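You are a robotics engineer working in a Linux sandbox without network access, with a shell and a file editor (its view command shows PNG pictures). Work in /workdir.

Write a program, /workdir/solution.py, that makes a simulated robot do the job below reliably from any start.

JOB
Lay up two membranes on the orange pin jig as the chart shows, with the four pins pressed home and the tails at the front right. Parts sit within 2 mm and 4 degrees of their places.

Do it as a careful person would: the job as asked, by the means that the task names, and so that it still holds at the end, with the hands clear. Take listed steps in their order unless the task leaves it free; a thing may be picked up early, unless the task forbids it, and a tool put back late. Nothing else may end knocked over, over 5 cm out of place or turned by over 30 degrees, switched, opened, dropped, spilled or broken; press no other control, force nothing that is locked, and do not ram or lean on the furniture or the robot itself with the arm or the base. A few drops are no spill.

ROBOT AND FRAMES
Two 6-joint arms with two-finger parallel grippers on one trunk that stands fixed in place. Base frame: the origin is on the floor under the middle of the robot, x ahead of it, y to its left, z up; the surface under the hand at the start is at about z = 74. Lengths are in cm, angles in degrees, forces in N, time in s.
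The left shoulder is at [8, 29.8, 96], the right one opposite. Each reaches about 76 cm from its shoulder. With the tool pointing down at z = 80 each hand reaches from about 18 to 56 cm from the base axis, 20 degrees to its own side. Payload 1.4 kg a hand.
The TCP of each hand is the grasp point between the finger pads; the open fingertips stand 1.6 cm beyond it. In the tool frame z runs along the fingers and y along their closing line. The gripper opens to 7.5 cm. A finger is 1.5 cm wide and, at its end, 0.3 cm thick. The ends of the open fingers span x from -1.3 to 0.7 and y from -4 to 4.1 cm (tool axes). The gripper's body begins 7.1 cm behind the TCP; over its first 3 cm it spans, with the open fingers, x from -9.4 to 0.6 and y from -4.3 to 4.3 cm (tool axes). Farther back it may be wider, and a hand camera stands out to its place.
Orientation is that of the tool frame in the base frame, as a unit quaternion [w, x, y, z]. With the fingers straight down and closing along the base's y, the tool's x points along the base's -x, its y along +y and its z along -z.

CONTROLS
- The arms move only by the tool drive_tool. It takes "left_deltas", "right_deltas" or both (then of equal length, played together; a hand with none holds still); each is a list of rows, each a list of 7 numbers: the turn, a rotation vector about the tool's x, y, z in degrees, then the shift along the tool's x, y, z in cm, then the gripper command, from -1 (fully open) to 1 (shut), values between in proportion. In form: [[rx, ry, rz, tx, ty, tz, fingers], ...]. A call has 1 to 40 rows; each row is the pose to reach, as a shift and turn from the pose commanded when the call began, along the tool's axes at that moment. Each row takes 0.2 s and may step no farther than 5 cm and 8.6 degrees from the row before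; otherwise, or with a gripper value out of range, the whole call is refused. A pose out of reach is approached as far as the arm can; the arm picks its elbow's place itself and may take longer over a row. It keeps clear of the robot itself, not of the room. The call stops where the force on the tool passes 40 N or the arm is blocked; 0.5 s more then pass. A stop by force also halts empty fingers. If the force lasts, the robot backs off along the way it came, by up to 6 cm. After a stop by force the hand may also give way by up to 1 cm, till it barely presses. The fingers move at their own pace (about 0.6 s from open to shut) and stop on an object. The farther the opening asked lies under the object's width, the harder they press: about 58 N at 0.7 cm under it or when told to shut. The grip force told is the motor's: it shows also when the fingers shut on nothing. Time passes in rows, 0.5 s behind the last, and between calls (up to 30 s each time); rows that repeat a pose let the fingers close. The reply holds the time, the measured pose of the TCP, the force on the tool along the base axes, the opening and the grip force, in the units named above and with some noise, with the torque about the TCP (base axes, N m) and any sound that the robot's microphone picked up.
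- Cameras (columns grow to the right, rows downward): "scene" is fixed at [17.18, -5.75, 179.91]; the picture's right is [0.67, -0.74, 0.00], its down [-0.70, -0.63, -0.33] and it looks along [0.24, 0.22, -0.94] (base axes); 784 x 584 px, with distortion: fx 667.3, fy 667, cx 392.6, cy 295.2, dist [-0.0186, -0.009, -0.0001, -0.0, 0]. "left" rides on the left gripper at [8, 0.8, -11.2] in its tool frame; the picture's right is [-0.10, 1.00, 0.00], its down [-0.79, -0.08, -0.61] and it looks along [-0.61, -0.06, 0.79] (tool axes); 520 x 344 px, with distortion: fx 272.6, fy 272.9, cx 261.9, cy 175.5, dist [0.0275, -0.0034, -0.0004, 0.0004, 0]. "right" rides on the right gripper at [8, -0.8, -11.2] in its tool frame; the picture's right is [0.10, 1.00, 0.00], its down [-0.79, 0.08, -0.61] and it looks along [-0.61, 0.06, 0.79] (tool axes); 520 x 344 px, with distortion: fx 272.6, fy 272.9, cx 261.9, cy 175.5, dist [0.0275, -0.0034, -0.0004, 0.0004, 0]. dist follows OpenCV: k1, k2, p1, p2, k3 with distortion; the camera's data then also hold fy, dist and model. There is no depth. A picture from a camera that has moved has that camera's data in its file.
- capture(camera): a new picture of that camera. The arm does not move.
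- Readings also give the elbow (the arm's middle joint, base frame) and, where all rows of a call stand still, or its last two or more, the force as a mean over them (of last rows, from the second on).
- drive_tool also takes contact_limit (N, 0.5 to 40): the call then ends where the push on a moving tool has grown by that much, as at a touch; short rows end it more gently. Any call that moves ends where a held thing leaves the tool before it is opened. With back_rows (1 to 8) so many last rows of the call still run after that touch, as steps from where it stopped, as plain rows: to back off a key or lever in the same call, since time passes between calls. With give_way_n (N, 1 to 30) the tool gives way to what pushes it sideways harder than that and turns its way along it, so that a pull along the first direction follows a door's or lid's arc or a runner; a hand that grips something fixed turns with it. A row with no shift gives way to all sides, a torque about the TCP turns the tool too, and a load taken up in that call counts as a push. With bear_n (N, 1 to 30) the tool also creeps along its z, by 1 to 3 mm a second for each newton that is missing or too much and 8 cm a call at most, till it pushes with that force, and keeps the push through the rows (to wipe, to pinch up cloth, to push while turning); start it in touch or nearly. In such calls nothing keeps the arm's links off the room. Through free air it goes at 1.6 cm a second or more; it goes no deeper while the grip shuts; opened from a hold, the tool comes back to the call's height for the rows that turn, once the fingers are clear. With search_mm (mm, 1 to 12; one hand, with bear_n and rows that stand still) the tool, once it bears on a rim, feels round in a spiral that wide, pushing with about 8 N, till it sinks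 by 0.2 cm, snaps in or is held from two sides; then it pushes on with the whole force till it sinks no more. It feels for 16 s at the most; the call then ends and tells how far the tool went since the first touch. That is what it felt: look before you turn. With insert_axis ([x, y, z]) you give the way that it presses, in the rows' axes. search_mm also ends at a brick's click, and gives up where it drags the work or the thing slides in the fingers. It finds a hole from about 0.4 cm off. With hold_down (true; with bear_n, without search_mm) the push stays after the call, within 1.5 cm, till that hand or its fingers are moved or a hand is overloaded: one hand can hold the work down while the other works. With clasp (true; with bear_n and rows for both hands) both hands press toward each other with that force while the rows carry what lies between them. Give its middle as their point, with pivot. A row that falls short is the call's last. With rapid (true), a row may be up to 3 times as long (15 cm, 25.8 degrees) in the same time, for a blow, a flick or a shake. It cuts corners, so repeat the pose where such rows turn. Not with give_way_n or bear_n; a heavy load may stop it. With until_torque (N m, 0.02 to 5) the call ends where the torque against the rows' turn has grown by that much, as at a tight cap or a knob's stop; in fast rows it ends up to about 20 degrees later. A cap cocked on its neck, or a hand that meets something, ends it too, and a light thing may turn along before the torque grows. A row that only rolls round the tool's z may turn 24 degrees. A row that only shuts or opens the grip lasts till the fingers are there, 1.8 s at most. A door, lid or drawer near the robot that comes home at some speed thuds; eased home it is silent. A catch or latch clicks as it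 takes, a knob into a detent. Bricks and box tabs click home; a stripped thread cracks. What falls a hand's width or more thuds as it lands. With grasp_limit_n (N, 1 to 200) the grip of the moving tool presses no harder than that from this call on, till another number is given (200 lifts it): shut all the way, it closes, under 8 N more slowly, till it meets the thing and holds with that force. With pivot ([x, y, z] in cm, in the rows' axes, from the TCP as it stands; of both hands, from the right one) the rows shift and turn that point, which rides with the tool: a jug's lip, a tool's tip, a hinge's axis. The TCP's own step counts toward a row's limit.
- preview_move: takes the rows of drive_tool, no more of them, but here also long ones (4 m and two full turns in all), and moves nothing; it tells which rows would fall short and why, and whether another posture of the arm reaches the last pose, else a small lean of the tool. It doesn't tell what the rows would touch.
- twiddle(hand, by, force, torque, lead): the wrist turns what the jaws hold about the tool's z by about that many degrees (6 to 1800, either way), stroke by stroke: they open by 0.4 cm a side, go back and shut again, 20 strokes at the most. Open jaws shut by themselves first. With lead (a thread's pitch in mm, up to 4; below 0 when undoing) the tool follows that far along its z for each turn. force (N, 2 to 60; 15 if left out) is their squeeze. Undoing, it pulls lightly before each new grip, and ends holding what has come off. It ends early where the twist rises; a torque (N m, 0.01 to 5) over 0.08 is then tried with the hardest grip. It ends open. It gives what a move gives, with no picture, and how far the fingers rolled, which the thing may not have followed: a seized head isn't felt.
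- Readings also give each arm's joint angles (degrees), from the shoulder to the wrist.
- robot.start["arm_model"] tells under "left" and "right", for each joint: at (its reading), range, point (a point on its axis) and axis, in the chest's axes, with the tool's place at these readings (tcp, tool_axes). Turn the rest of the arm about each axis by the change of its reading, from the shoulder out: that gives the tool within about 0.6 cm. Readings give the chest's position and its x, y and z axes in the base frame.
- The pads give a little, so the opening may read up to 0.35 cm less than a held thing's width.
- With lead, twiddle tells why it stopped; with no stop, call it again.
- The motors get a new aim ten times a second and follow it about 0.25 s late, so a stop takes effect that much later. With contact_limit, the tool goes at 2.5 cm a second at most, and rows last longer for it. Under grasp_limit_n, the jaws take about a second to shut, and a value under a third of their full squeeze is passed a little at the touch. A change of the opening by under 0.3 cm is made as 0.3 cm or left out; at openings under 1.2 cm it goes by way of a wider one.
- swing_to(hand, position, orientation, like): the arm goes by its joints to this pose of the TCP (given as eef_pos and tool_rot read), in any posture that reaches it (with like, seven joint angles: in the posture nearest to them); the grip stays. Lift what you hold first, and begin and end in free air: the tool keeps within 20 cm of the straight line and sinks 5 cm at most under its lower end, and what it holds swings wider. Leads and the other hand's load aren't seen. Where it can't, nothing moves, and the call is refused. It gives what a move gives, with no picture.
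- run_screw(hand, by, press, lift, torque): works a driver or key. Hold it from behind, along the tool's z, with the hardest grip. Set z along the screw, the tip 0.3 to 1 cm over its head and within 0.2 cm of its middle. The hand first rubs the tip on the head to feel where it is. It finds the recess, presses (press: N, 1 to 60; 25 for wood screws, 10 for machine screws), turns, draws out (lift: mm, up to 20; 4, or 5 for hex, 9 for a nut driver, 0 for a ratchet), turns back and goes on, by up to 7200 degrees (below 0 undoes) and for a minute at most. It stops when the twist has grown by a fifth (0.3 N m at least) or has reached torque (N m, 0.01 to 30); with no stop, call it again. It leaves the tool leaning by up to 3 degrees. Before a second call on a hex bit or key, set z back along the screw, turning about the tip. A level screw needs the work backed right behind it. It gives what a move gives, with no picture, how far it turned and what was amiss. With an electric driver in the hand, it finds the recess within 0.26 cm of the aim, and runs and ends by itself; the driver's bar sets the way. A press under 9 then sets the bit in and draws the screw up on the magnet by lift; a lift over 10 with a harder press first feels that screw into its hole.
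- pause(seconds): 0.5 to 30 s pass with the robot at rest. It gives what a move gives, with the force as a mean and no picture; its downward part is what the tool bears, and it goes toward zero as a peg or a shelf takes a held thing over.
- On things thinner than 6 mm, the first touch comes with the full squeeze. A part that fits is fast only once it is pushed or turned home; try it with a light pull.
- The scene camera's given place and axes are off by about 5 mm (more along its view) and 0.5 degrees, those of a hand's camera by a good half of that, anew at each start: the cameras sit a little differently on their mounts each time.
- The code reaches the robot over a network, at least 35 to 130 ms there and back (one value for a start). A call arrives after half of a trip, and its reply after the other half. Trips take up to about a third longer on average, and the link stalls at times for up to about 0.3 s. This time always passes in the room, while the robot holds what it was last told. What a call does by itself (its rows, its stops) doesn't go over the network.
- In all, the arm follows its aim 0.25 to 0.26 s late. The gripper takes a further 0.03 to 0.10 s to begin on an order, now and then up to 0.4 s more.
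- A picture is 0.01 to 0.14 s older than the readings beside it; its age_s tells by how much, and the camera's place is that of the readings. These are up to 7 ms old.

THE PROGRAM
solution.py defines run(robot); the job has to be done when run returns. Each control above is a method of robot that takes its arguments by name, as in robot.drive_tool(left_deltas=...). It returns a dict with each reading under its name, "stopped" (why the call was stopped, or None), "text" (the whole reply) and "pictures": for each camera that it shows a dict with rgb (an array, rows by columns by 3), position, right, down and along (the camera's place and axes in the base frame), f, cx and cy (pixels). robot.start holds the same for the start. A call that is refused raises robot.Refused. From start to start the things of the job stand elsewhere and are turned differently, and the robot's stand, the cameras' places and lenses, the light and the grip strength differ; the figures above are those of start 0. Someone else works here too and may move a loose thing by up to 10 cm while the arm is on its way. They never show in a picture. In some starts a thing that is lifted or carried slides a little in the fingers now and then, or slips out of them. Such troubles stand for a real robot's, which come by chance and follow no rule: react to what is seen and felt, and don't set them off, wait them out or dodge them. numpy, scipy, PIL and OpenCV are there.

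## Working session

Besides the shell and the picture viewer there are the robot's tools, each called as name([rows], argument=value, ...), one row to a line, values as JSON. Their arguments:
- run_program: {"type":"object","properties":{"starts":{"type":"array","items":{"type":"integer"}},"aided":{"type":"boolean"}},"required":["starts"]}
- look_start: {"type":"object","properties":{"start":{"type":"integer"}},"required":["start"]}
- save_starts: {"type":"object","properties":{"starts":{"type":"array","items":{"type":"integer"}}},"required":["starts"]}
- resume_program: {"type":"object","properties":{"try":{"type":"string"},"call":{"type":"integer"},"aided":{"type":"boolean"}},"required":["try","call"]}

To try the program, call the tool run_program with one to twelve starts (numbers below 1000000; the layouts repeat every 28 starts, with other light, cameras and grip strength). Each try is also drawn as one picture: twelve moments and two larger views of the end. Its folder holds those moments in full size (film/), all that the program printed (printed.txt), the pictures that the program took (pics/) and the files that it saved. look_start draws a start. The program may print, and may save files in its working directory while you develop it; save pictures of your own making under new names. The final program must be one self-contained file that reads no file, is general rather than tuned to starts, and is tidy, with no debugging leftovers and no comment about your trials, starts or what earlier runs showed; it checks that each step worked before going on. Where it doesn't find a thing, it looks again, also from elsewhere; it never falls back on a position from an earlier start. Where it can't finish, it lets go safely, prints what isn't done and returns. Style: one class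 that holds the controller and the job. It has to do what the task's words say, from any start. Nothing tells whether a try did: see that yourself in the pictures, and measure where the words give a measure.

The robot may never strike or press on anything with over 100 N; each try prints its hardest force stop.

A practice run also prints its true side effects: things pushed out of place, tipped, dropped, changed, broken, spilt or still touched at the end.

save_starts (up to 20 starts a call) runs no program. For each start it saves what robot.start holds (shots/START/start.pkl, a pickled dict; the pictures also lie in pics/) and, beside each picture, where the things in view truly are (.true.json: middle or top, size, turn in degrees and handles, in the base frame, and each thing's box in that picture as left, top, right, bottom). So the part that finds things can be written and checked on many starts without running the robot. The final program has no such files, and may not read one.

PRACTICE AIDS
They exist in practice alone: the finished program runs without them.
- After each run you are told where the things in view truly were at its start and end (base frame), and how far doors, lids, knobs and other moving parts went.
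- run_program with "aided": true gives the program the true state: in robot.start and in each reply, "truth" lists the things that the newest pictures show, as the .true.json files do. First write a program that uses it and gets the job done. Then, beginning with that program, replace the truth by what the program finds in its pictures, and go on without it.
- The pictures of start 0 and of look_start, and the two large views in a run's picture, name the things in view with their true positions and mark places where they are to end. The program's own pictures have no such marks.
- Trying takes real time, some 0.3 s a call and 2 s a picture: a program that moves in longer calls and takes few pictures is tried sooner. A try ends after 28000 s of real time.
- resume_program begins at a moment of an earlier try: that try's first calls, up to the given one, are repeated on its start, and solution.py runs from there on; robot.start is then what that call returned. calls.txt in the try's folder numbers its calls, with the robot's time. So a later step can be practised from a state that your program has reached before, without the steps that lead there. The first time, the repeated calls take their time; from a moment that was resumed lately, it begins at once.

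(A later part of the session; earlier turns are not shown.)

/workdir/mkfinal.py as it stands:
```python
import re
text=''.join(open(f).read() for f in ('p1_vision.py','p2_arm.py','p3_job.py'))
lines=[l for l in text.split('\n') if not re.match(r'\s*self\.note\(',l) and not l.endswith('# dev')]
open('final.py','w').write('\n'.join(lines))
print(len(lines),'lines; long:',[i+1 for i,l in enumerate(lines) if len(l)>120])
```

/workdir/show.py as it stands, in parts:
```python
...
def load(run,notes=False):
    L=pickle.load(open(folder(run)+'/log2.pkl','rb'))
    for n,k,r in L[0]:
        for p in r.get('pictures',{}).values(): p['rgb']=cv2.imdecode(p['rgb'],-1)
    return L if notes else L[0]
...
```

```bash
cd /workdir; sed -n 400,700p p3_job.py
```

```text
            blocked = count > 2 and gap > max(0.25, last_gap - 0.15)
            if (abs(gap) < 0.2 and aside < 0.2 and norm(rotation_vector(miss)) < 1.5) or blocked or count == 4:
                break
            self.drive(hand, shift(z=height) @ goal, step=1.5, wait=1, **({"contact_limit": 18} if part.loose else {}))
        self.note("approached", count, "%.2f %.2f" % (gap, aside), rotation_vector(miss), blocked, self.state[hand.name + "_force"])
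        return aside < 0.5 and gap < 0.7

    # ------------------------------------------------------------ sliding things over the table

    def overlap(self, part, frame):
        """The area that a part at this pose, with a margin, shares with the other things that stand on the table."""
        corners = np.float32(apply(frame, footprint(part.kind, 0.7))[:, :2])
        return sum(cv2.intersectConvexConvex(corners, np.float32(apply(other.frame, footprint(other.kind))[:, :2]))[0]
                   for other in self.known("jig", "block", "rest") if other is not part)

    def has_room(self, part, goal):
        """Whether a part can slide to a pose without running into anything or off the table."""
        before, after = (apply(frame, footprint(part.kind))[:, 0].max() for frame in (part.frame, goal))
        return goal[0, 3] > self.front + 4 and after < max(self.wall - 0.5, before) and all(
            self.overlap(part, part.frame + share * (goal - part.frame)) < self.overlap(part, part.frame) + 0.1
            for share in (0.25, 0.5, 0.75, 1))

    def stroke(self, part, spots, way, force=None):
        """Lower the shut fingertips to one of these spots of a part and move them along `way`.

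        With a `force` they bear down meanwhile.  False if no hand can get there and reach so far."""
        choices = []
        for spot, heading, pitch in itertools.product(spots, range(0, 360, 45), (0, 15, 30)):
            grip = spot @ grip_pose(0, 0, heading, pitch)
            rooms = [self.room(part.frame @ grip, 0, margin) for margin in (0.3, 0.7)]
            for hand in self.hands if rooms[0] > -0.35 else ():
                cost = max(self.strain(hand, [shift(*move, height) @ part.frame @ grip for height in (0, 3)], 0)
                           for move in ((0, 0), way))
                if np.isfinite(cost):
                    blind = sum(not self.shows(hand, shift(z=height) @ part.frame @ grip, part) for height in (0, 7))
                    aside = abs(wrap(heading - bearing(hand.arm, part.frame @ spot)))
                    cost += 1.5 * blind + pitch / 15 + aside / 60 + hand.parked + (rooms[1] < -0.35)
                    choices.append((cost, hand, grip))
        cost, hand, grip = min(choices, key=lambda choice: choice[0], default=(np.inf, None, None))
        if cost > 7:
            return False
        self.note("stroke", part.kind, hand.name, grip[:3, 3], way, "%.1f" % cost)
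        if self.approach(hand, part, grip, 0):
            start = part.frame  # dev
            if force:
                self.press(hand, force, wait=5)
                self.press(hand, force, shift(*way) @ self.tool(hand))
            else:
                self.drive(hand, shift(*way) @ part.frame @ grip, step=0.6)
            self.note("  force", self.state[hand.name + "_force"])
            hand.watched = None
            self.drive(hand, shift(*(-0.5 * way / norm(way)), 4) @ self.tool(hand), step=1.0)
            if not self.measure(hand, part):
                self.look_at(hand, part)
            self.note("pull", (part.frame - start)[:3, 3], "%.1f" % yaw_of(inv(start) @ part.frame))
        return True

    def push_jig(self, goal):
        """Push the jig by its edges to a pose, each time with the stroke that brings it nearest."""
        def cost(frame):
            gap = distance(frame, goal)
            return max(0, abs(yaw_of(inv(frame) @ goal)) - 3) + gap + 0.2 * gap ** 2

        # Each edge spot has its x toward the jig.
        spots = [turn(z=angle) @ shift(-depth, share * (width - 2.3)) for share in (-1, 0, 1)
                 for angle, depth, width in ((0, 13, 8.8), (90, 8.8, 13), (180, 13, 8.8), (270, 8.8, 13))]
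        failures = [0] * len(spots)
        for _ in range(3 * TRIES):
            jig, strokes = self.part("jig"), []
            before = cost(jig.frame)
            self.note("haul", (goal - jig.frame)[:2, 3], "%.0f" % yaw_of(inv(jig.frame) @ goal))
            for index, spot in enumerate(spots):
                start = jig.frame @ spot @ shift(-1.9)
                for angle, length in itertools.product((-25, 0, 25), (1, 2, 3, 5, 7, 10)):
                    way = length * (start @ turn(z=angle))[:2, 0]
                    frame = pushed_jig(jig.frame, spot, way)
                    if (cost(frame) < before - 1.5 * 3 ** failures[index] and start[0, 3] < self.wall
                            and self.has_room(jig, frame)):
                        strokes.append((cost(frame), index, way + 1.2 * start[:2, 0]))
            used = next((index for _, index, way in sorted(strokes, key=lambda stroke: stroke[0])
                         if self.stroke(jig, [spots[index] @ shift(-1.9, 0, -0.7)], way)), None)
            if used is None:
                return
            failures[used] += cost(jig.frame) > before - 1

    def move_block(self, goal):
        """Lift the block and set it down at `goal`, either way round."""
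        grips = [(abs(x) / 3 + abs(pitch) / 15, grip_pose(x, -0.7, heading, pitch))
                 for x in (0, 3.5, -3.5) for heading in (0, 180) for pitch in (0, 15, 28, -15)]
        for _ in range(5):
            block = self.part("block")
            if distance(block.frame, goal) < 1.5:
                return
            cost, hand, grip, end = min(
                ((extra + hand.parked + self.strain(hand, [block.frame @ grip, end @ grip], OPEN)
                  + abs(yaw_of(inv(block.frame) @ end)) / 90, hand, grip, end)
                 for hand, (extra, grip), end in itertools.product(self.hands, grips, (goal, goal @ turn(z=180)))),
                key=lambda choice: choice[0])
            self.note("block plan", hand.name, grip[:3, 3], cost)
            if np.isfinite(cost) and self.approach(hand, block, grip, OPEN):
                self.forget(block)
                hand.load = SimpleNamespace(kind="block", frame=inv(grip), origin=end @ grip)
                self.drive(hand, width=0, wait=3, grasp_limit_n=FULL_SQUEEZE)
                self.put_down(hand)
                self.look_at(hand, self.part("block"))
        raise RuntimeError("the pin block could not be moved")

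    def turn_jig(self):
        """Turn the jig round till its tails' end lies to the right.  The block, which is in the way, rides on it."""
        jig_home, block_home = self.part("jig").frame, self.part("block").frame
        self.move_block(jig_home @ level(HALVES[0][0], 0, PLATE_Z - TABLE_Z, 90))
        self.seat = inv(self.part("jig").frame) @ self.part("block").frame
        self.forget(self.part("block"))
        room = min(self.wall - JIG_RADIUS - 1.5, self.front + JIG_RADIUS - 3)
        clear = apply(block_home, footprint("block"))[:, 0].max() + EXTENTS["jig"][2] + 3
        for x in (room, np.clip(clear, jig_home[0, 3] - 3, jig_home[0, 3])):
            self.push_jig(level(x, *jig_home[1:3, 3], JIG_YAW))
        self.add("block", self.part("jig").frame @ self.seat)
        self.seat = None
        self.move_block(block_home)
        if self.jig_is_turned():
            raise RuntimeError("the jig could not be turned round")

    def way_nearer(self, part, shoulder, length):
        """The pose at this distance to which a part can slide that is nearest to a shoulder; None if none gains much."""
        goals = [shift(*(length * turn(z=angle)[:2, 0])) @ part.frame for angle in range(0, 360, 15)]
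        return min((goal for goal in goals if length > 1.5 and self.has_room(part, goal)
                    and distance(goal, shoulder) < distance(part.frame, shoulder) - length / 3),
                   key=lambda goal: distance(goal, shoulder), default=None)

    def ease(self, plan):
        """Slide a film that is hard to bring, its rest or the jig to a better place; False if nothing helps."""
        film, jig, rest = plan.film, self.part("jig"), self.rest_near(plan.film)
        if film.loose and (plan.cost > 9 or film.misses > 1) and film.moved < 5 and self.slide_film(plan):
            return True
        shoulder = min((shift(*hand.arm.base) for hand in self.hands), key=lambda base: distance(base, film.frame))
        goal = self.way_nearer(rest, shoulder, NUDGE - rest.moved) if rest and self.films_on(rest) else None
        if plan.cost > 5 and distance(film.frame, shoulder) > 50 and goal is not None:
            self.note("ease", "rest", (goal - rest.frame)[:2, 3], plan.cost)
            guide = min(self.films_on(rest), key=lambda mate: distance(mate.frame, rest.frame))
            spots = [shift(inv(guide.frame)[0] @ rest.frame[:, 3], side * y, -1.3)
                     for side in (-1, 1) for y in (3.9, 4.5, 5.1)]
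            start, way = rest.frame, (goal - rest.frame)[:2, 3]
            if self.stroke(guide, spots, way * (1 + 0.7 / norm(way)), REST_PUSH):
                rest.moved += max(0.5, distance(start, rest.frame))
                return True
        goal = self.way_nearer(jig, shoulder, NUDGE - jig.moved)
        if plan.cost > 10 and goal is not None:
            self.note("ease", "jig", (goal - jig.frame)[:2, 3], plan.cost)
            jig.moved = NUDGE
            self.push_jig(goal)
            return True
        return False

    def slide_film(self, plan):
        """Drag a film that lies badly to a place where the fingers get at it; False if there is none."""
        film, choices = plan.film, []
        start = self.settled(film, film.frame, 0.4)
        gaps = self.clearance(apply(start, FILM_POINTS), but=film)
        for angle, length in itertools.product(range(0, 360, 45), (3, 7)):
            way = length * turn(z=yaw_of(start) + angle)[:2, 0]
            path = [apply(shift(*(share * way)) @ start, FILM_POINTS) for share in (0.25, 0.5, 0.75, 1)]
            blocked = [(self.clearance(points, but=film) < -0.3).sum() for points in path]
            if max(blocked) <= (gaps < -0.3).sum() and not blocked[-1] and self.on_table(path[-1]):
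                goal = self.settled(film, flattened(shift(*way) @ start), 3)
                cost = min(self.plan_film(hand, film, plan.index, goal).cost for hand in self.hands)
                reach = min(distance(goal, shift(*hand.arm.base)) for hand in self.hands)
                choices.append((min(cost, 30) + length / 4 + reach / 3, cost, way))
        spots = sorted((shift(x, y, 0.3) for (x, y, _), gap in zip(FILM_POINTS, gaps) if gap < 0.7 and abs(y) < 2.5),
                       key=lambda spot: norm(spot[:2, 3]))
        for _, cost, way in sorted(choices, key=lambda choice: choice[0])[:3]:
            self.note("slide", way, cost, plan.cost, film.misses)
            if (cost < plan.cost - 1 or film.misses > 1 or np.isinf(plan.cost)) and any(
                    self.stroke(film, spots[first:first + 4], way, FILM_PUSH) for first in range(0, len(spots), 4)):
                film.moved, film.misses = film.moved + 1, 0
                return True
        return False

    def on_table(self, points):
        beside = abs(points[:, 1] - self.part("jig").frame[1, 3])
        return points[:, 0].min() > self.front - 3 and points[:, 0].max() < self.wall + 8 and beside.max() < 50

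    def settled(self, film, frame, most):
        """This pose of a film, raised or lowered by at most so much till the film just touches what is under it."""
        return shift(z=-np.clip(self.clearance(apply(frame, FILM_POINTS), -0.3, film).min(), -most, most)) @ frame

    # ------------------------------------------------------------ pins

    def hide_parts(self, view):
        """Hide everything known that stands on the table, with the pins on it."""
        for part in self.known("jig", "block", "rest", *LAYERS):
            top, frame = footprint(part.kind, 0.5), inv(view.pose) @ part.frame
            hide(view, frame, np.vstack([top, top - (0, 0, part.frame[2, 3] - TABLE_Z)]))
            if part.kind in ("jig", "block"):
                hide(view, frame, np.vstack([top, top * (0.75, 0.6, 0) + (0, 0, 2.2)]))

    def measure_pin(self, hand, pin, view):
        self.gauge(hand, view)
        self.hide_parts(view)
        foot, score = find_pin(view, pin.frame[:2, 3], (3, 3), 0.05)
        self.note("measure pin", foot, score)
        if score > 0.45:
            pin.frame = shift(*foot)
        return score > 0.45

    def look_for_pins(self):
        """Search the table for a pin that is not in the block."""
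        centre = self.part("jig").frame[:2, 3]
        for x, y in [(x, centre[1] + y) for y in (0, -16, 16, -32, 32) for x in (centre[0] - 18, centre[0] - 6)]:
            hand = self.hands[int(y < 0)]
            self.travel(hand, self.within_reach(hand, shift(x, y, TABLE_Z) @ grip_pose(0, 14, 0), 10), PIN_GAP)
            view = self.see(hand)
            self.gauge(hand, view)
            self.hide_parts(view)
            foot, score = find_pin(view, ((self.front + self.wall) / 2, y), ((self.wall - self.front) / 2, 18), 0.2)
            self.note("stray", foot, score)
            if score > 0.5 and self.look_at(hand, self.add("pin", shift(*foot))):
                self.sockets.append(("pin", np.eye(4)))
                return True
        return False

    def pin_heading(self, hand, place, pitch, in_row=False):
        """The cost of the best way to face an upright pin at `place`, and its heading there."""
        choices = []
        for aside in range(-105, 106, 15):
            heading = bearing(hand.arm, place) + aside
            goals = [place @ grip_pose(0, height, heading, pitch) for height in (0.5, 3.5)]
            lengthwise = in_row * abs(np.cos(np.radians(heading)))
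            choices.append((abs(aside) / 90 + lengthwise + self.strain(hand, goals, PIN_GAP), heading))
        return min(choices)

    def plan_pin(self, bush):
        """The easiest way to bring one of the pins to a bush."""
        plans = []
        for hand, pitch in itertools.product(self.hands, (0, 10, 20, 28, 35)):
            cost = self.pin_heading(hand, self.part("jig").frame @ bush, pitch)[0] + abs(pitch - 10) / 10
            for index, (kind, foot) in enumerate(self.sockets if np.isfinite(cost) else ()):
                top = foot @ shift(z=PIN_DEPTH)
                extra, heading = self.pin_heading(hand, self.part(kind).frame @ top, pitch, kind == "block")
                plans.append(SimpleNamespace(cost=cost + extra - 0.5 * (not hand.parked), hand=hand, pitch=pitch,
                                             socket=index, grip=top @ grip_pose(0, 0.5, heading, pitch)))
        return min((plan for plan in plans if np.isfinite(plan.cost)), key=lambda plan: plan.cost, default=None)

    def take_pin(self, plan):
        hand, (kind, foot) = plan.hand, self.sockets[plan.socket]
        part = self.part(kind)
        if not self.approach(hand, part, plan.grip, PIN_GAP):
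            return
        self.drive(hand, width=0, wait=3, grasp_limit_n=FULL_SQUEEZE)
        del self.sockets[plan.socket]
        if kind == "pin":
            self.forget(part)
        if not self.holds(hand, "pin"):
            self.note("empty", self.opening(hand))
            self.let_go(hand, PIN_GAP)
            return
        if kind != "pin":
            self.measure(hand, part)
        foot = inv(self.tool(hand)) @ part.frame @ foot
        self.note("pin", foot[:3, 3], foot[:3, 2], self.opening(hand))
        upward = turn(y=np.degrees(np.arctan2(foot[0, 2], foot[2, 2])))
        hand.load = SimpleNamespace(kind="pin", frame=shift(foot[0, 3], 0, foot[2, 3]) @ upward, origin=self.tool(hand))
        self.rise(hand, 2.5)

    def press_pin(self, hand, bush, pitch):
        """Feel the held pin into a bush and press it till it snaps home."""
        jig, pin = self.part("jig"), hand.load
        heading = self.pin_heading(hand, jig.frame @ bush, pitch)[1]
        spots = np.array(list(itertools.product(np.linspace(-0.5, 0.5, 21), repeat=2)))
        doubt = spots @ turn(z=heading)[:2, :2] / (0.22, 0.13)      # the jaws centre the pin in one direction only
        chances = 1 / (1 + (doubt ** 2).sum(1)) ** 2

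        def over(spot, height):
            return jig.frame @ bush @ level(*spot, height, heading) @ inv(pin.frame)

        def look():
            if hand.load and self.measure(hand, jig):
                return (inv(jig.frame @ bush) @ self.tool(hand) @ pin.frame)[:3, 3]
            return None

        self.travel(hand, over((0, 0), CARRY_Z - PLATE_Z))
        foot = look()
        if foot is None or norm(foot[:2]) > 3:
            return False
        for attempt in range(2 * TRIES):
            spot = spots[chances.argmax()]
            for height in (1.3, 0.5, 0.3, 0.25, 0.2, 0.2)[attempt > 0:]:
                if foot is None or foot[2] < -0.15 or (0.08 < foot[2] < 0.5 and norm(foot[:2] - spot) < 0.1):
                    break
                self.drive(hand, over(spot, height), step=1.5, wait=1)
                foot = look()
            self.note("over bush", spot, foot)
            for _ in range(2):
                if foot is not None and foot[2] > -0.15:
                    self.drive(hand, over(spot, -0.35), step=0.3, wait=1)
                    foot = look()
                    self.note("pecked", foot, self.state[hand.name + "_force"])
            if foot is None:
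                return False
            if foot[2] < -0.15 or attempt % 4 == 3:
                self.press(hand, PIN_PUSH, wait=9, search_mm=4 if foot[2] < -0.15 else 7)
```

```bash
cd /workdir; sed -n 700,950p p3_job.py; cat devwrap.py stress.py
```

```text
                self.press(hand, PIN_PUSH, wait=9, search_mm=4 if foot[2] < -0.15 else 7)
                snapped = "snap" in self.state["text"]
                foot = look()
                self.note("pressed", snapped, foot)
                if foot is None or snapped or foot[2] < 0.15 - PIN_DEPTH:
                    return snapped or foot is not None
            chances *= 1 - 0.9 * np.exp(-((spots - foot[:2]) ** 2).sum(1) / 0.13 ** 2)
            self.rise(hand, 1.2 - foot[2])
            foot = look()
        return False

    def set_pin(self, index):
        """Bring a pin to this bush and press it home."""
        plan = None
        for _ in range(TRIES):
            if plan and plan.hand.load:
                self.look_at(plan.hand, self.part("jig"))
            else:
                self.sockets = [(kind, foot) for kind, foot in self.sockets if kind != "pin" or self.known("pin")]
                if not self.sockets and not (self.known("rest") and self.look_for_pins()):
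                    self.sockets = [("block", shift(x, 0, -PIN_DEPTH)) for x in SOCKETS]
                plan = self.plan_pin(BUSHES[index])
                if plan is None:
                    break
                self.note("pin plan", index, 0, plan.hand.name, plan.pitch, plan.socket, round(plan.cost, 1))
                self.take_pin(plan)
            if plan.hand.load and self.press_pin(plan.hand, BUSHES[index], plan.pitch):
                self.pins.append(index)
                self.let_go(plan.hand, PIN_GAP)
                return
        raise RuntimeError("a pin could not be set")

    # ------------------------------------------------------------ films

    def half(self, index):
        return self.part("jig").frame @ shift(*HALVES[index])

    def waiting(self, kind):
        """The halves on which a film of this kind comes next."""
        return [index for index, count in enumerate(self.laid) if count == LAYERS.index(kind)]

    def plan_lean(self, hand, place, grip):
        """The cost of the best lean of a film, held by `grip`, over a place, and that lean as a pose."""
        best = (np.inf, np.eye(4))
        for cost, roll, pitch in LEANS:
            lean = shift(y=HOLES[0][1]) @ turn(roll, pitch) @ shift(y=-HOLES[0][1])
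            cost += 8 * max(0.0, dip(lean @ grip) - 1.3)
            if cost < best[0] and abs((lean @ grip)[2, 1]) < 0.27:
                cost += self.strain(hand, [place @ shift(z=height) @ lean @ grip for height in (1, 3)], FILM_GAP)
                best = min(best, (cost, lean), key=lambda entry: entry[0])
        return best

    def plan_film(self, hand, film, index, frame):
        """The easiest grip with which a hand can take a film from this pose to a half of the jig."""
        best = SimpleNamespace(cost=np.inf, film=film, index=index)
        if max(distance(place, shift(*hand.arm.base)) for place in (frame, self.half(index))) > 70:
            return best
        for cost, x, depth, heading, pitch, roll in FILM_GRIPS:
            if cost >= best.cost:
                break
            tool = frame @ grip_pose(x, 0, heading, pitch, roll)
            cost += self.strain(hand, [shift(z=height) @ tool for height in (-depth, 1.5)], FILM_GAP)
            if cost >= best.cost:
                continue
            room = min(self.room(tool, GRIP_WIDTHS[film.kind], 0.1, film), self.room(tool, FILM_GAP, 0.1, film) + 0.25)
            grounded, sink = room < depth + 0.1, min(depth, room)
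            bite = sink - EXTENTS[film.kind][2] * abs(np.sin(np.radians(roll)))
            if bite < (-0.2 if grounded else 0.25):
                continue
            grip = grip_pose(x, -sink, heading, pitch, roll)
            cost += grounded + (bite < 0.25) + 3 * (self.room(tool, FILM_GAP, 0.8, film) < sink - 0.6)
            cost += self.plan_lean(hand, self.half(index), grip)[0] if cost < best.cost else 0
            if cost < best.cost:
                best = SimpleNamespace(cost=cost, film=film, index=index, hand=hand, grip=grip, grounded=grounded)
                best.text = (x, round(float(sink), 2), heading, pitch, roll, bool(grounded))  # dev
        return best

    def plan_layer(self, kind):
        """The plan for the film of this kind that is to be laid next."""
        def plan(film, index):
            frame = self.settled(film, film.frame, 0.4 * film.loose)
            return min((self.plan_film(hand, film, index, frame) for hand in self.hands), key=lambda plan: plan.cost)

        def effort(plan):
            hand = self.hands[int(plan.film.frame[1, 3] < self.half(0)[1, 3])]
            return plan.cost if np.isfinite(plan.cost) else 100 + distance(shift(*hand.arm.base), self.half(plan.index))

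        if self.lacking(kind) > 0:
            self.look_around(kind)
        choices = [[plan(film, index) for film, index in zip(self.known(kind), order)]
                   for order in itertools.permutations(self.waiting(kind))]
        plans = min(choices, key=lambda plans: sum(map(effort, plans)))
        return min(plans, key=lambda plan: (not plan.film.loose, plan.cost))

    def take_film(self, plan):
        """Grip a film by its long edges.  Where it lies on something, the fingertips slide over that."""
        hand, film = plan.hand, plan.film
        film.misses += 1
        if not self.approach(hand, film, shift(z=0.35 * plan.grounded) @ plan.grip, FILM_GAP):
            return
        if plan.grounded:
            self.press(hand, FILM_PUSH, wait=6)
            self.press(hand, FILM_PUSH, width=0, wait=6, grasp_limit_n=FILM_SQUEEZE)
        else:
            self.drive(hand, width=0, wait=3, grasp_limit_n=FILM_SQUEEZE)
        if not self.holds(hand, film.kind):
            self.note("empty grip", self.opening(hand))
            self.let_go(hand, FILM_GAP)
            film.loose = True
            self.look_at(hand, film)
            return
        self.forget(film)
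        frame = inv(self.tool(hand)) @ film.frame
        frame = shift(y=-(frame @ shift(inv(frame)[0, 3]))[1, 3]) @ frame
        hand.load = SimpleNamespace(kind=film.kind, frame=frame, origin=self.tool(hand))
        self.see(hand)
        self.rise(hand, 2)

    def thread_film(self, hand, index):
        """Line the held film up over a half and lower its holes onto the pins."""
        jig, film = self.part("jig"), hand.load

        def over(height):
            lean = self.plan_lean(hand, self.half(index), inv(film.frame))[1]
            return self.half(index) @ shift(z=height) @ lean @ inv(film.frame)

        def look():
            if hand.load and self.measure(hand, jig):
                self.note("holes", (apply(inv(self.half(index)) @ self.tool(hand) @ film.frame, np.c_[HOLES, (0, 0)]) - np.c_[HOLES, (0, 0)]).ravel())
                return holes_off(inv(self.half(index)) @ self.tool(hand) @ film.frame)
            return None

        self.travel(hand, over(CARRY_Z - PLATE_Z + 1))
        for attempt in range(TRIES):
            off = look()
            if off is None or off.aside > 4:
                return False
            if off.aside > 0.15 + 0.02 * attempt or off.lower > 3.1:
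                self.drive(hand, over(2.7), step=1.5, wait=1)
                continue
            low = max(0.6, dip(shift(z=-PLATE_Z) @ over(0)) + 0.2)
            for _ in range(2):
                self.drive(hand, over(low), step=0.5, wait=1)
                off = look()
                if off is None:
                    return False
                if off.aside > 0.35 or off.upper < low + 0.3:
                    break
            if off.aside < 0.35 and off.upper < max(1.85, low + 0.3):
                return True
            self.rise(hand, 2.3)
        return False

    def is_laid(self, view, kind, index):
        """Whether the picture shows a film of this kind flat on the pins of a half."""
        place, fits = inv(view.pose) @ self.part("jig").frame @ laid_pose(kind, index), []
        for left, right in ((0, 0), (1.9, 0), (0, 1.9), (1.9, 1.9)):
            guess = place @ shift(z=(left + right) / 2) @ turn(y=3.6 * (left - right))
            fit = track(view, guess, MODELS[kind], (3, 3, 2, 0.5, 0.5, 0.5), signed=False)
            self.note("  laid?", left, right, fit and (round(fit.fit, 2), round(fit.score), np.array(fit.share), np.array(list(vars(holes_off(inv(place) @ fit.frame)).values())), kind_fits(view, fit.frame, kind), tab_is_missing(view, fit.frame)))
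            if fit and fit.fit > (0.6 if left or right else 0.5) and kind_fits(view, fit.frame, kind):
                fits += [] if kind == "clear" and tab_is_missing(view, fit.frame) else [fit]
        fit = best_fit(fits)
        off = fit and holes_off(inv(place) @ fit.frame)
        self.note("laid", kind, "fit %.2f" % (fit.fit if fit else 0), off and np.array(list(vars(off).values())), "[]" * (not fit))
        return bool(fit) and off.aside < 0.5 and off.upper < 0.9

    def check_film(self, hand, film):
        """Look at a film that has left the hand.  It joins a stack if it lies flat on the pins."""
        for index in self.waiting(film.kind):
            for _ in range(2 if distance(film.frame, self.half(index)) < 4 else 0):
                view = self.look_at(hand, self.part("jig"))
                if view and self.is_laid(view, film.kind, index):
                    self.laid[index] += 1
                    self.forget(film)
                    return True
                hand = self.hands[hand is self.hands[0]]
        self.look_at(hand, film)
        return False

    def lay_film(self, kind):
        """Bring one film of this kind onto a half that waits for it."""
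        for _ in range(TRIES):
            plan = self.plan_layer(kind)
            for _ in range(TRIES):
                if not self.ease(plan):
                    break
                plan = self.plan_layer(kind)
            if not np.isfinite(plan.cost):
                break
            self.note("film plan", kind, plan.hand.name, plan.index, plan.text, plan.film.loose, round(plan.cost, 1))
            hand = plan.hand
            self.take_film(plan)
            for _ in range(3):
                if hand.load and self.thread_film(hand, plan.index):
                    self.let_go(hand, 6.6)
                elif hand.load:
                    self.look_at(hand, self.part("jig"))
            self.put_down(hand)
            if any(film.loose and self.check_film(hand, film) for film in self.known(kind)):
                return
        raise RuntimeError(f"a {kind} film could not be laid")

    # ------------------------------------------------------------ the whole job

    def prepare(self):
        """Find everything, and let each hand learn its error from the jig."""
        self.look_around("jig", "block", *LAYERS)
        for green in self.known("green"):
            films = [min(self.known(kind), key=lambda film: distance(film.frame, green.frame)) for kind in LAYERS]
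            middle = np.median([(inv(green.frame) @ film.frame)[1, 3] for film in films])
            rest = self.add("rest", green.frame @ shift(y=RIB_PITCH * round(middle / RIB_PITCH)))
            for film in films:
                place = inv(rest.frame) @ film.frame
                film.rib = level(0, RIB_PITCH * round(place[1, 3] / RIB_PITCH), 0, 180 * (place[0, 0] < 0))
                film.rest, film.loose = rest, distance(place, film.rib) > 3
            self.follow(green)
        for hand in self.hands[::-1]:
            for _ in range(3):
                if self.look_at(hand, self.part("jig")):
                    break
        self.wall = max(self.wall, apply(self.part("jig").frame, footprint("jig"))[:, 0].max() + 2)
        self.front = min(apply(part.frame, footprint(part.kind))[:, 0].min() for part in self.known("block", "rest"))
        self.sockets = [("block", shift(x, 0, -PIN_DEPTH)) for x in SOCKETS]

    def jig_is_turned(self):
        return abs(wrap(yaw_of(self.part("jig").frame) - JIG_YAW)) > 45

    def run(self):
        try:
            self.prepare()
            for index in range(len(BUSHES)):
                self.set_pin(index)
            if self.jig_is_turned():
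                self.turn_jig()
            for kind in LAYERS:
                while self.waiting(kind):
                    self.lay_film(kind)
        except (RuntimeError, self.robot.Refused) as trouble:
            print("Not finished:", trouble)
        for hand in self.hands:
            self.put_down(hand)
            self.park(hand)


def run(robot):
    MembraneJob(robot).run()


# ---- development wrapper
import sys, pickle, time
np.set_printoptions(precision=2, suppress=True, linewidth=200)
class Logged:
    def __init__(s,robot): s.robot=robot; s.start=robot.start; s.Refused=robot.Refused; s.log=[('start',{},robot.start)]; s.notes=[]
    def __getattr__(s,name):
        f=getattr(s.robot,name)
        def call(**k):
            r=f(**k); s.log.append((name,k,r))
            x=[l[:170] for l in r['text'].split('\n') if not l.startswith(('left_','right_','chest','t:','left j','right j','taken','stops so far','head pan'))]
            if x: print('   #',len(s.log)-1,name,x)
            return r
        return call
def _note(self,*a):
    print(len(self.robot.log)-1,*a,flush=True)
    self.robot.notes.append((len(self.robot.log)-1,a[0],[(h.error.copy(),h.load and (h.load.kind,h.load.frame.copy())) for h in self.hands],[(p.kind,p.frame.copy()) for p in getattr(self,'parts',[])],list(self.laid),[getattr(h,'mount',None) for h in self.hands]))
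MembraneJob.note=_note
def run(robot):
    out=sys.stdout; sys.stdout=open('out.txt','w'); R=Logged(robot); t=time.process_time()
    try:
        MembraneJob(R).run(); R.capture(camera='scene')
    finally:
        print('cpu %.0f'%(time.process_time()-t)); sys.stdout.flush()
        for n,k,r in R.log:
            for p in r.get('pictures',{}).values(): p['rgb']=cv2.imencode('.png',np.ascontiguousarray(p['rgb']))[1]
        pickle.dump((R.log,R.notes),open('log2.pkl','wb'))
        out.write(''.join(l for l in open('out.txt') if l.startswith(('Not ','Done','The '))))

# ---- practice only: let things fall at a random point of their first carry
DROP=@KINDS@
_drive=MembraneJob.drive
def _stress(self,hand,goal=None,width=None,step=3.5,wait=0,**o):
    if not hasattr(self,'rng'):
        self.rng=np.random.default_rng(int(abs(self.robot.start['left_eef_pos'][0]*100+self.robot.start['right_eef_pos'][1]*1000))+@SEED@); self.done=set()
    ld=hand.load
    if ld and ld.kind in DROP and goal is not None and not o:
        key=(ld.kind,sum(self.laid),len(self.pins))
        if key not in self.done and not hasattr(ld,'left'): ld.left=int(self.rng.integers(@LO@,@HI@)); self.done.add(key)
        if hasattr(ld,'left'):
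            path=poses_between(hand.arm,self.tool(hand),goal,step)
            if len(path)>=ld.left:
                _drive(self,hand,path[ld.left-1],None,step)
                if hand.load:
                    hand.load=None; w=self.opening(hand); _drive(self,hand,None,min(OPEN,w+1.2),wait=2); hand.load=ld
                    self.note('dropped',ld.kind,(self.tool(hand)@ld.frame)[:3,3]); _drive(self,hand,None,0,wait=3)
                    if hand.load: del ld.left
                return
            ld.left-=len(path)
    _drive(self,hand,goal,width,step,wait,**o)
MembraneJob.drive=_stress
```

```bash
cd /workdir; mkdir -p old5; cp p1_vision.py p2_arm.py p3_job.py old5/; python3 mkfinal.py; cp final.py solution.py; python3 -c "import solution"; cat ed.py chk.py dig.py mock.py t31.py show.py; cat t3.py
```

```text
1490 lines; long: [565, 1084]
def sub(f,a,b,n=1):
    s=open(f).read(); assert s.count(a)>=1,(f,a); assert n==0 or s.count(a)==n,(a,s.count(a)); open(f,'w').write(s.replace(a,b))
def method(f,name,new):
    """replace a whole function or method"""
    import re
    s=open(f).read(); m=re.search(r'^( *)def %s\(.*?(?=^\1(?:def |@|# ---)|^\S|\Z)'%name,s,re.S|re.M) if new.startswith(' ') or not new else re.search(r'^def %s\(.*?\n(?=^\S|\Z)'%name,s,re.S|re.M)
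    assert m,name
    old=m.group(0); tail=old[len(old.rstrip('\n')):]
    open(f,'w').write(s[:m.start()]+(new.rstrip('\n')+tail if new else '')+s[m.end():])
V,A,J='p1_vision.py','p2_arm.py','p3_job.py'
"""python3 chk.py RUN : judge the end state of aided runs from the log's last truth, and list events"""
import sys,glob,re,numpy as np
for f in sorted(glob.glob('/workdir/runs/%03d_start*'%int(sys.argv[1])),key=lambda f:int(f.split('start')[1])):
    L=open(f+'/out.txt').read().split('\n'); ev=[]; n=0
    for l in L:
        w=l.split()
        if len(w)<2: continue
        if w[0].isdigit(): n=int(w[0])
        if w[1] in('slipped','empty','slide','dropped','lying'): ev.append('%s:%s'%(w[0],w[1]+('-'+w[2] if w[1] in('slipped','dropped') else '')))
        elif w[1]=='ease': ev.append('%s:ease-%s'%(w[0],w[2]))
        elif w[1]=='measure' and w[2]=='failed': ev.append(w[0]+':mf')
        elif w[1]=='pressed' and w[2]=='False': ev.append(w[0]+':nosnap')
        elif w[1]=='laid' and ('[]' in l): ev.append(w[0]+':notlaid')
        elif w[0]=='#' and 'out of reach' in l: ev.append(w[1]+':oor')
        elif w[0]=='#' and 'force' in l and 'bears' not in l: ev.append(w[1]+':FORCE')
        elif l.startswith(('Not','Trace')): ev.append(l[:60])
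    print(f.split('/')[-1],n,L[-2],'pecks',sum(' pecked' in l for l in L),'plans',sum(' film plan' in l for l in L),' '.join(ev[:30]))
"""python3 dig.py RUN_START [from [to]] : the main notes"""
import sys,re
from show import folder
a=sys.argv; lo=int(a[2]) if len(a)>2 else 0; hi=int(a[3]) if len(a)>3 else 1e9; full=len(a)>4
for l in open(folder(a[1])+'/out.txt'):
    w=l.split()
    if not w: continue
    n=w[1] if w[0]=='#' else w[0]
    if n.isdigit() and not lo<=int(n)<=hi: continue
    if not full and len(w)>1 and (w[1] in('holes','over','pecked','load','laid?','survey','force','pin') and w[2]!='plan' or (w[1]=='measure' and w[2]!='failed')): continue
    print(re.sub(r' +',' ',l.rstrip())[:200])
from solution import *
from show import load
def mock(run,call):
    """the job's state at the last note before this call"""
    L,N=load(run,True)
    job=MembraneJob(SimpleNamespace(start=L[0][2])); job.note=lambda *a:None
    n=[n for n in N if n[0]<=call][-1]
    job.state=[x[2] for x in L[:call+1] if 'left_eef_pos' in x[2]][-1]
    for h,(e,ld),m in zip(job.hands,n[2],n[5]):
        h.error=e; h.mount=m; h.gauged=True
    for k,f in n[3]: job.add(k,f)
    job.laid=[x if isinstance(x,int) else len(x) for x in n[4]]
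    for f in job.known(*LAYERS):
        r=job.rest_near(f)
        if r is not None:
            p=inv(r.frame)@f.frame; f.rib=level(0,9*round(p[1,3]/9),0,0); f.rest=r; f.frame=r.frame@f.rib
    jig=job.part('jig'); job.wall=apply(jig.frame,footprint('jig'))[:,0].max()+2
    job.front=min(apply(p.frame,footprint(p.kind))[:,0].min() for p in job.known('block','rest'))
    return job,L,N
from solution import *
from show import load
from t3 import toolpose,tpose,NAMES
import sys
L,N=load(sys.argv[1],True); kind=sys.argv[2]; lo,hi=map(int,sys.argv[3:5]); h=sys.argv[5]
last=None
for i in range(lo,hi):
    n,k,r=L[i]
    if n=='drive_tool' and ('bear_n' in k):
        T=toolpose(r,h); print('   ',i,'press',len(k[h+'_deltas']),T[:3,3],'tilt %.0f'%tilt_of(T@DOWN),'w',r[h+'_width'],r[h+'_force'],r['stopped'] or '')
    for j,m in enumerate(N[:-1]):
        if m[0]==i and m[1]=='measure':
            F=[f for kk,f in N[j+1][3] if kk==kind]; F0=[f for kk,f in m[3] if kk==kind]
            ch=[f for f in F if not any(np.allclose(f,g) for g in F0)]
            if ch:
                f=ch[0]; J=[f for kk,f in m[3] if kk=='jig'][0]; g=inv(J)@f
                T=r.get('truth'); T=T['things'] if isinstance(T,dict) else T or []
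                t=[(x['centre'],x['foot_top_z'],x['yaw']) for x in T if NAMES.get(x['name'])==kind]
                t=min(t,key=lambda x:norm(np.array(x[0][:2])-f[:2,3]),default=None); tj=[(x['centre'][:2],x['yaw']) for x in T if x['name']=='pin jig']
                print(i,g[:3,3],'yaw %.0f'%yaw_of(g),'slope x %.0f y %.0f'%tuple(np.degrees(np.arcsin(g[2,:2]))),t,tj)
# python3 show.py RUN[_START] cols scale [crop x0,y0,x1,y1] idx...
import sys,pickle,glob,numpy as np,cv2
def folder(run):
    a=str(run).split('_'); return glob.glob(f'/workdir/runs/{int(a[0]):03d}_start{a[1] if len(a)>1 else "*"}')[0]
def load(run,notes=False):
    L=pickle.load(open(folder(run)+'/log2.pkl','rb'))
    for n,k,r in L[0]:
        for p in r.get('pictures',{}).values(): p['rgb']=cv2.imdecode(p['rgb'],-1)
    return L if notes else L[0]
def grid(ims,cols,out='/workdir/pics/a.png'):
    h=max(i.shape[0] for i in ims); w=max(i.shape[1] for i in ims)
    M=np.zeros((h*((len(ims)+cols-1)//cols),w*cols,3),np.uint8)
    for k,i in enumerate(ims): M[h*(k//cols):h*(k//cols)+i.shape[0],w*(k%cols):w*(k%cols)+i.shape[1]]=i
    cv2.imwrite(out,M[...,::-1])
if __name__=='__main__':
    L=load(sys.argv[1]); cols=int(sys.argv[2]); sc=float(sys.argv[3]); a=sys.argv[4:]; crop=None
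    if ',' in a[0]: crop=list(map(int,a.pop(0).split(',')))
    ims=[]
    for i in a:
        if ':' in i: r,i=i.split(':'); L=load(r)
        i=int(i)
        while L[i][0]!='capture': i+=1
        im=np.array(list(L[i][2]['pictures'].values())[0]['rgb'])
        if crop: im=im[crop[1]:crop[3],crop[0]:crop[2]]
        im=cv2.resize(im,None,fx=sc,fy=sc,interpolation=cv2.INTER_CUBIC if sc>=1 else cv2.INTER_AREA); cv2.putText(im,str(i),(3,16),0,.55,(255,255,0),2); ims.append(im)
    grid(ims,cols)
import sys,time,json,pickle
from core import *
from PIL import Image
np.set_printoptions(precision=2,suppress=True,linewidth=200)
NAMES={'pin jig':'jig','pin block':'block','green keypad film':'green','white spacer film':'white','clear keypad film':'clear'}
def truth(s):
    T={}
    for c in ['scene','left','right']:
        for t in json.load(open(f'shots/{s}/pics/000_{c}.true.json'))['things']:
            if t['name'] in NAMES: T[(t['name'],tuple(t['centre']))]=t
    return [(NAMES[t['name']],tpose(t)) for t in T.values()]
def tpose(t):
    k=NAMES[t['name']]; W=level(*t['centre'][:2],t['foot_top_z'][1]-(.05 if k in LAYERS else 0),t['yaw'])
    return W@shift(-1.9) if k in('green','clear') else W
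def toolpose(r,h):
    q=r[h+'_tool_rot']; return pose(Rotation.from_quat(list(q[1:])+[q[0]]).as_matrix(),r[h+'_eef_pos'])
def draw(view,fits,scale=2):
    im=cv2.resize(view.rgb.astype(np.uint8),None,fx=scale,fy=scale,interpolation=cv2.INTER_CUBIC)
    for f,m in fits:
        uv=project(view,apply(f.frame,m[:,:3]))
        for u,h,s in zip(uv,f.hit,f.seen):
            if s: cv2.circle(im,tuple(int(round((a+.5)*scale-.5)) for a in u),1,(0,255,255) if h else (255,0,255),-1)
    return im
def logview(L,i):
    """view of log entry i with the read tool pose"""
    h=L[i][1]['camera']; v=make_view(L[i][2]['pictures'][h])
    if h!='scene':
        r=[x[2] for x in L[:i] if 'left_eef_pos' in x[2]][-1]; v.read=toolpose(r,h); v.tool=inv(v.pose)@v.read; v.width=r[h+'_width']; hide_fingers(v,v.tool,v.width)
    v.hand=h
    return v
def corrected(v,err):
    v.pose=pose(err[:3,:3]@v.read[:3,:3],v.read[:3,3]+err[:3,3])@inv(v.tool); return v
if __name__=='__main__':
  for s in range(0,28):
    d=pickle.load(open(f'shots/{s}/start.pkl','rb')); T=truth(s)
    for h in ['left','right']:
        v=make_view(d['pictures'][h]); hide_fingers(v,inv(v.pose)@toolpose(d,h),7.5)
        for k,W in T:
            M=inv(v.pose)@W; m=MODELS[k]
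            vis=in_sight(v,project(v,apply(M,m[:,:3]))).mean()
            if vis<.7 or k not in('jig','green'): continue
            t=time.time(); c=[]
            for a in(-3,0,3):
              for b in (-3,0,3):
                C=v.pose.copy(); C[:3,:3]=turn(a,b)[:3,:3]@C[:3,:3]
                c+=search(v,inv(C)@W,m,(5,5),np.arange(-9,10,3.),2)
            c.sort(key=lambda x:-x[0]); fs=[f for f in (track(v,M,m) for _,M in c[:5]) if f]
            f=max(fs,key=lambda f:f.score); C=W@inv(f.frame)
            E=C@inv(v.pose); tp=toolpose(d,h)[:3,3]
            print(s,h[0],k,'%.2f %.2f'%(c[0][0],f.fit),np.array(f.share),'tcp',apply(E,tp)-tp,'rot',rotation_vector(E),'%.1fs'%(time.time()-t))
```

run_program(starts=[40,43,55])

```text
start 40: the program ran to its end; ended at 367 s after 274 calls; force stops 0; side effects: none; picture: runs/033_start40/film.png
truly, at the start (base frame, cm): pin jig middle [48.5, 4.0, 74.6], turned -90.0 degrees; clear keypad film middle [32.8, 30.9, 76.0], turned -91.0 degrees; green keypad film middle [41.8, 30.8, 76.0], turned -91.0 degrees; white spacer film middle [50.8, 32.6, 76.0], turned -91.0 degrees; white spacer film middle [34.7, -25.1, 76.0], turned -100.0 degrees; clear keypad film middle [43.3, -28.5, 76.0], turned -100.0 degrees; green keypad film middle [52.1, -30.1, 76.0], turned -100.0 degrees; register pin middle [31.5, 7.1, 75.7], turned -94.0 degrees; register pin middle [31.3, 3.7, 75.7], turned -94.0 degrees; register pin middle [31.1, 0.3, 75.7], turned -94.0 degrees; register pin middle [30.9, -3.1, 75.7], turned -94.0 degrees; pin block middle [31.2, 2.0, 74.6], turned -94.0 degrees; film rest middle [43.6, -26.7, 75.0], turned -100.0 degrees; film rest middle [41.8, 32.7, 75.0], turned -91.0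 degrees; lay-up chart middle [71.3, 14.8, 87.3], turned -87.0 degrees
truly, at the end (base frame, cm): pin jig middle [48.5, 4.0, 74.6], turned -90.0 degrees; clear keypad film middle [52.7, 3.3, 75.4], turned -90.0 degrees; green keypad film middle [52.8, 3.3, 75.2], turned -90.0 degrees; white spacer film middle [52.8, 5.2, 75.3], turned -90.0 degrees; white spacer film middle [44.3, 5.2, 75.3], turned -90.0 degrees; clear keypad film middle [44.4, 3.3, 75.4], turned -90.0 degrees; green keypad film middle [44.4, 3.3, 75.2], turned -90.0 degrees; register pin middle [54.1, 13.1, 75.7], turned -87.0 degrees; register pin middle [45.6, -2.7, 75.7], turned -67.0 degrees; register pin middle [45.7, 13.1, 75.7], turned -112.0 degrees; register pin middle [54.0, -2.7, 75.7], turned -110.0 degrees; film rest middle [41.8, 32.7, 75.0], turned -91.0 degrees; film rest middle [43.6, -26.7, 75.0], turned -100.0 degrees

start 43: the program ran to its end; ended at 372 s after 308 calls; force stops 0; side effects: none; picture: runs/033_start43/film.png
truly, at the start (base frame, cm): pin jig middle [48.5, 4.0, 74.6], turned -90.0 degrees; clear keypad film middle [44.9, 32.7, 76.0], turned -85.0 degrees; green keypad film middle [53.9, 33.5, 76.0], turned -85.0 degrees; white spacer film middle [62.7, 36.1, 76.0], turned -85.0 degrees; white spacer film middle [39.5, -27.3, 76.0], turned -71.0 degrees; clear keypad film middle [48.7, -26.3, 76.0], turned -71.0 degrees; green keypad film middle [57.2, -23.4, 76.0], turned -71.0 degrees; register pin middle [33.3, 0.5, 75.7], turned -101.0 degrees; register pin middle [32.7, -2.8, 75.7], turned -101.0 degrees; register pin middle [32.0, -6.2, 75.7], turned -101.0 degrees; register pin middle [31.4, -9.5, 75.7], turned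 -101.0 degrees; film rest middle [48.1, -24.5, 75.0], turned -71.0 degrees; pin block middle [32.4, -4.5, 74.6], turned -101.0 degrees; film rest middle [53.7, 35.4, 75.0], turned -85.0 degrees; lay-up chart middle [76.0, -2.0, 87.3], turned -93.0 degrees
truly, at the end (base frame, cm): pin jig middle [48.6, 3.9, 74.6], turned -90.0 degrees; clear keypad film middle [52.8, 3.2, 75.4], turned -90.0 degrees; green keypad film middle [52.8, 3.2, 75.2], turned -90.0 degrees; white spacer film middle [52.7, 5.1, 75.3], turned -90.0 degrees; white spacer film middle [44.4, 5.1, 75.3], turned -90.0 degrees; clear keypad film middle [44.3, 3.2, 75.4], turned -90.0 degrees; green keypad film middle [44.4, 3.2, 75.2], turned -90.0 degrees; register pin middle [54.1, 13.0, 75.7], turned -103.0 degrees; register pin middle [54.1, -2.8, 75.7], turned -98.0 degrees; register pin middle [45.7, 13.0, 75.7], turned -114.0 degrees; register pin middle [45.7, -2.8, 75.7], turned -60.0 degrees; film rest middle [50.5, 35.1, 75.0], turned -85.0 degrees; film rest middle [48.1, -24.5, 75.0], turned -71.0 degrees

start 55: the program ran to its end; ended at 360 s after 303 calls; force stops 0; side effects: none; picture: runs/033_start55/film.png
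truly, at the start (base frame, cm): pin jig middle [48.5, 14.0, 74.6], turned -90.0 degrees; clear keypad film middle [38.8, 47.9, 76.0], turned -126.0 degrees; green keypad film middle [46.1, 42.5, 76.0], turned -126.0 degrees; white spacer film middle [54.4, 38.7, 76.0], turned -126.0 degrees; white spacer film middle [41.2, -18.4, 76.0], turned -81.0 degrees; clear keypad film middle [50.4, -18.9, 76.0], turned -81.0 degrees; green keypad film middle [59.3, -17.5, 76.0], turned -81.0 degrees; register pin middle [34.8, 12.1, 75.7], turned -107.0 degrees; register pin middle [33.8, 8.8, 75.7], turned -107.0 degrees; register pin middle [32.8, 5.6, 75.7], turned -107.0 degrees; register pin middle [31.8, 2.3, 75.7], turned -107.0 degrees; pin block middle [33.3, 7.2, 74.6], turned -107.0 degrees; film rest middle [50.1, -17.0, 75.0], turned -81.0 degrees; film rest middle [47.2, 44.1, 75.0], turned -126.0 degrees; lay-up chart middle [74.3, 17.2, 87.3], turned -89.0 degrees
truly, at the end (base frame, cm): pin jig middle [48.5, 14.0, 74.6], turned -90.0 degrees; clear keypad film middle [52.7, 13.3, 75.4], turned -90.0 degrees; green keypad film middle [52.7, 13.3, 75.2], turned -90.0 degrees; white spacer film middle [52.7, 15.2, 75.3], turned -90.0 degrees; white spacer film middle [44.4, 15.2, 75.3], turned -90.0 degrees; clear keypad film middle [44.3, 13.3, 75.4], turned -90.0 degrees; green keypad film middle [44.3, 13.3, 75.2], turned -90.0 degrees; register pin middle [54.0, 23.1, 75.7], turned -98.0 degrees; register pin middle [54.0, 7.3, 75.7], turned -107.0 degrees; register pin middle [45.6, 7.3, 75.7], turned -108.0 degrees; register pin middle [45.6, 23.1, 75.7], turned -100.0 degrees; film rest middle [47.2, 44.1, 75.0], turned -126.0 degrees; film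 rest middle [47.5, -17.7, 75.0], turned -81.0 degrees
```

```bash
cd /workdir; for f in runs/0*/out.txt; do if ! grep -q dropped $f; then n=$(grep -c -E '^[0-9]+ slipped' $f); if [ $n -gt 0 ]; then echo "$f: $(grep -E '^[0-9]+ slipped' $f | cut -c1-60 | tr -s ' ' | tr '\n' ';' | cut -c1-300)"; fi; fi; done; ls runs | wc -l; python3 dig.py 27_12 30 60 f | cut -c1-170; python3 -c "
import pickle;d=pickle.load(open('shots/0/start.pkl','rb'));print(d['arm_model']['left']['range'],d['arm_model']['right']['range'])"
```

```text
runs/023_start1/out.txt: 221 slipped white 3.96 [54.03 35.23 83.83];
runs/023_start3/out.txt: 129 slipped pin 0.0 [28.39 15.54 83.49];
runs/023_start7/out.txt: 212 slipped white 4.82 [53.18 40.01 78.33];280 slipped clear 2.39 [38.21 46.25 83.63];
runs/026_start2/out.txt: 760 slipped green 2.65 [44.11 1.81 77.52];
runs/027_start12/out.txt: 22 slipped pin 0.0 [53.02 12.52 81.93];
runs/027_start15/out.txt: 151 slipped green 4.21 [ 56.04 -21.03 80.42];
runs/029_start12/out.txt: 233 slipped clear 3.17 [ 39.5 -47.6 78.08];
82
30 empty 0.0
32 pin plan 0 0 left 20 2 1.1
35 measure left block fit 1.00 n 116 [1. 0. 1. 0.] tilt 0.4 d [ 0. -0. -0.16] moved [0.13 0.05 0. ] 0.1 at [30.6 0.93 75.2 ] 86
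37 measure left block fit 0.98 n 121 [0.98 0. 1. 0. ] tilt 0.3 d [0. 0. 0.09] moved [-0.04 0.04 0. ] 0.0 at [30.56 0.89 75.2 ] 86
39 measure left block fit 0.91 n 99 [0.95 0. 0.75 0. ] tilt 0.4 d [0. 0. 0.1] moved [-0.16 -0.01 0. ] -0.2 at [30.56 0.73 75.2 ] 86
39 approached 2 -0.02 0.06 [-0.42 0.14 -0.13] False [-1.6, 1.0, 3.3]
41 measure left block fit 0.98 n 108 [0.99 0. 0.95 0. ] tilt 0.3 d [ 0. 0. -0.03] moved [ 0.02 -0.03 0. ] 0.2 at [30.6 0.75 75.2 ] 86
41 pin [ 0.49 -0.06 2.96] [-0.35 0.01 -0.94] 0.65
45 measure left jig fit 0.98 n 240 [0.98 0.99 0.94 0. ] tilt 1.3 d [ 0. -0. -0.06] moved [-0.02 -0.05 0. ] 0.1 at [47.84 3.06 75.2 ] -91
47 measure left jig fit 0.99 n 246 [1. 0.98 1. 0. ] tilt 0.1 d [ 0. 0. -0.06] moved [-0.09 0.15 0. ] 0.2 at [47.99 3.15 75.2 ] -90
49 measure left jig fit 0.97 n 231 [1. 0.98 0.93 0. ] tilt 0.2 d [0. 0. 0.11] moved [ 0.01 -0.07 0. ] -0.1 at [47.92 3.14 75.2 ] -90
51 measure left jig fit 0.99 n 236 [1. 0.98 1. 0. ] tilt 0.0 d [ 0. -0. 0.] moved [ 0.03 -0.01 0. ] -0.0 at [47.91 3.11 75.2 ] -90
51 over bush [0. 0.] [-0.02 -0. 0.35]
53 measure left jig fit 0.99 n 235 [1. 0.98 1. 0. ] tilt 0.0 d [0. 0. 0.01] moved [ 0.01 -0.01 0. ] 0.0 at [47.9 3.1 75.2] -90
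53 pecked [ 0.03 0.03 -0.31] [-5.9, 2.2, 3.4]
 # 54 drive_tool ['the left tool went since the first touch: [0.01, 0.0, -0.64]', 'heard: snap', 'stopped in row 10 (left hand): it sank and bears again, or is held from 
55 measure left jig fit 0.98 n 229 [1. 0.97 0.97 0. ] tilt 0.1 d [-0. 0. 0.07] moved [ 0.01 -0. 0. ] -0.0 at [47.9 3.09 75.2 ] -90
55 pressed True [ 0.03 0.03 -1.1 ]
57 pin plan 1 0 left 28 1 2.4
60 measure left block fit 1.00 n 80 [1. 0. 1. 0.] tilt 0.4 d [ 0. 0. -0.27] moved [ 0.2 -0.01 0. ] 0.1 at [30.63 0.95 75.2 ] 86
Not finished: a pin could not be set
cpu 35
[[-148.0, 173.0], [-88.0, 118.0], [0.0, 0.0], [2.0, 175.0], [-88.0, 88.0], [2.0, 178.0], [-118.0, 118.0]] [[-148.0, 173.0], [-88.0, 118.0], [0.0, 0.0], [2.0, 175.0], [-88.0, 88.0], [2.0, 178.0], [-118.0, 118.0]]
```

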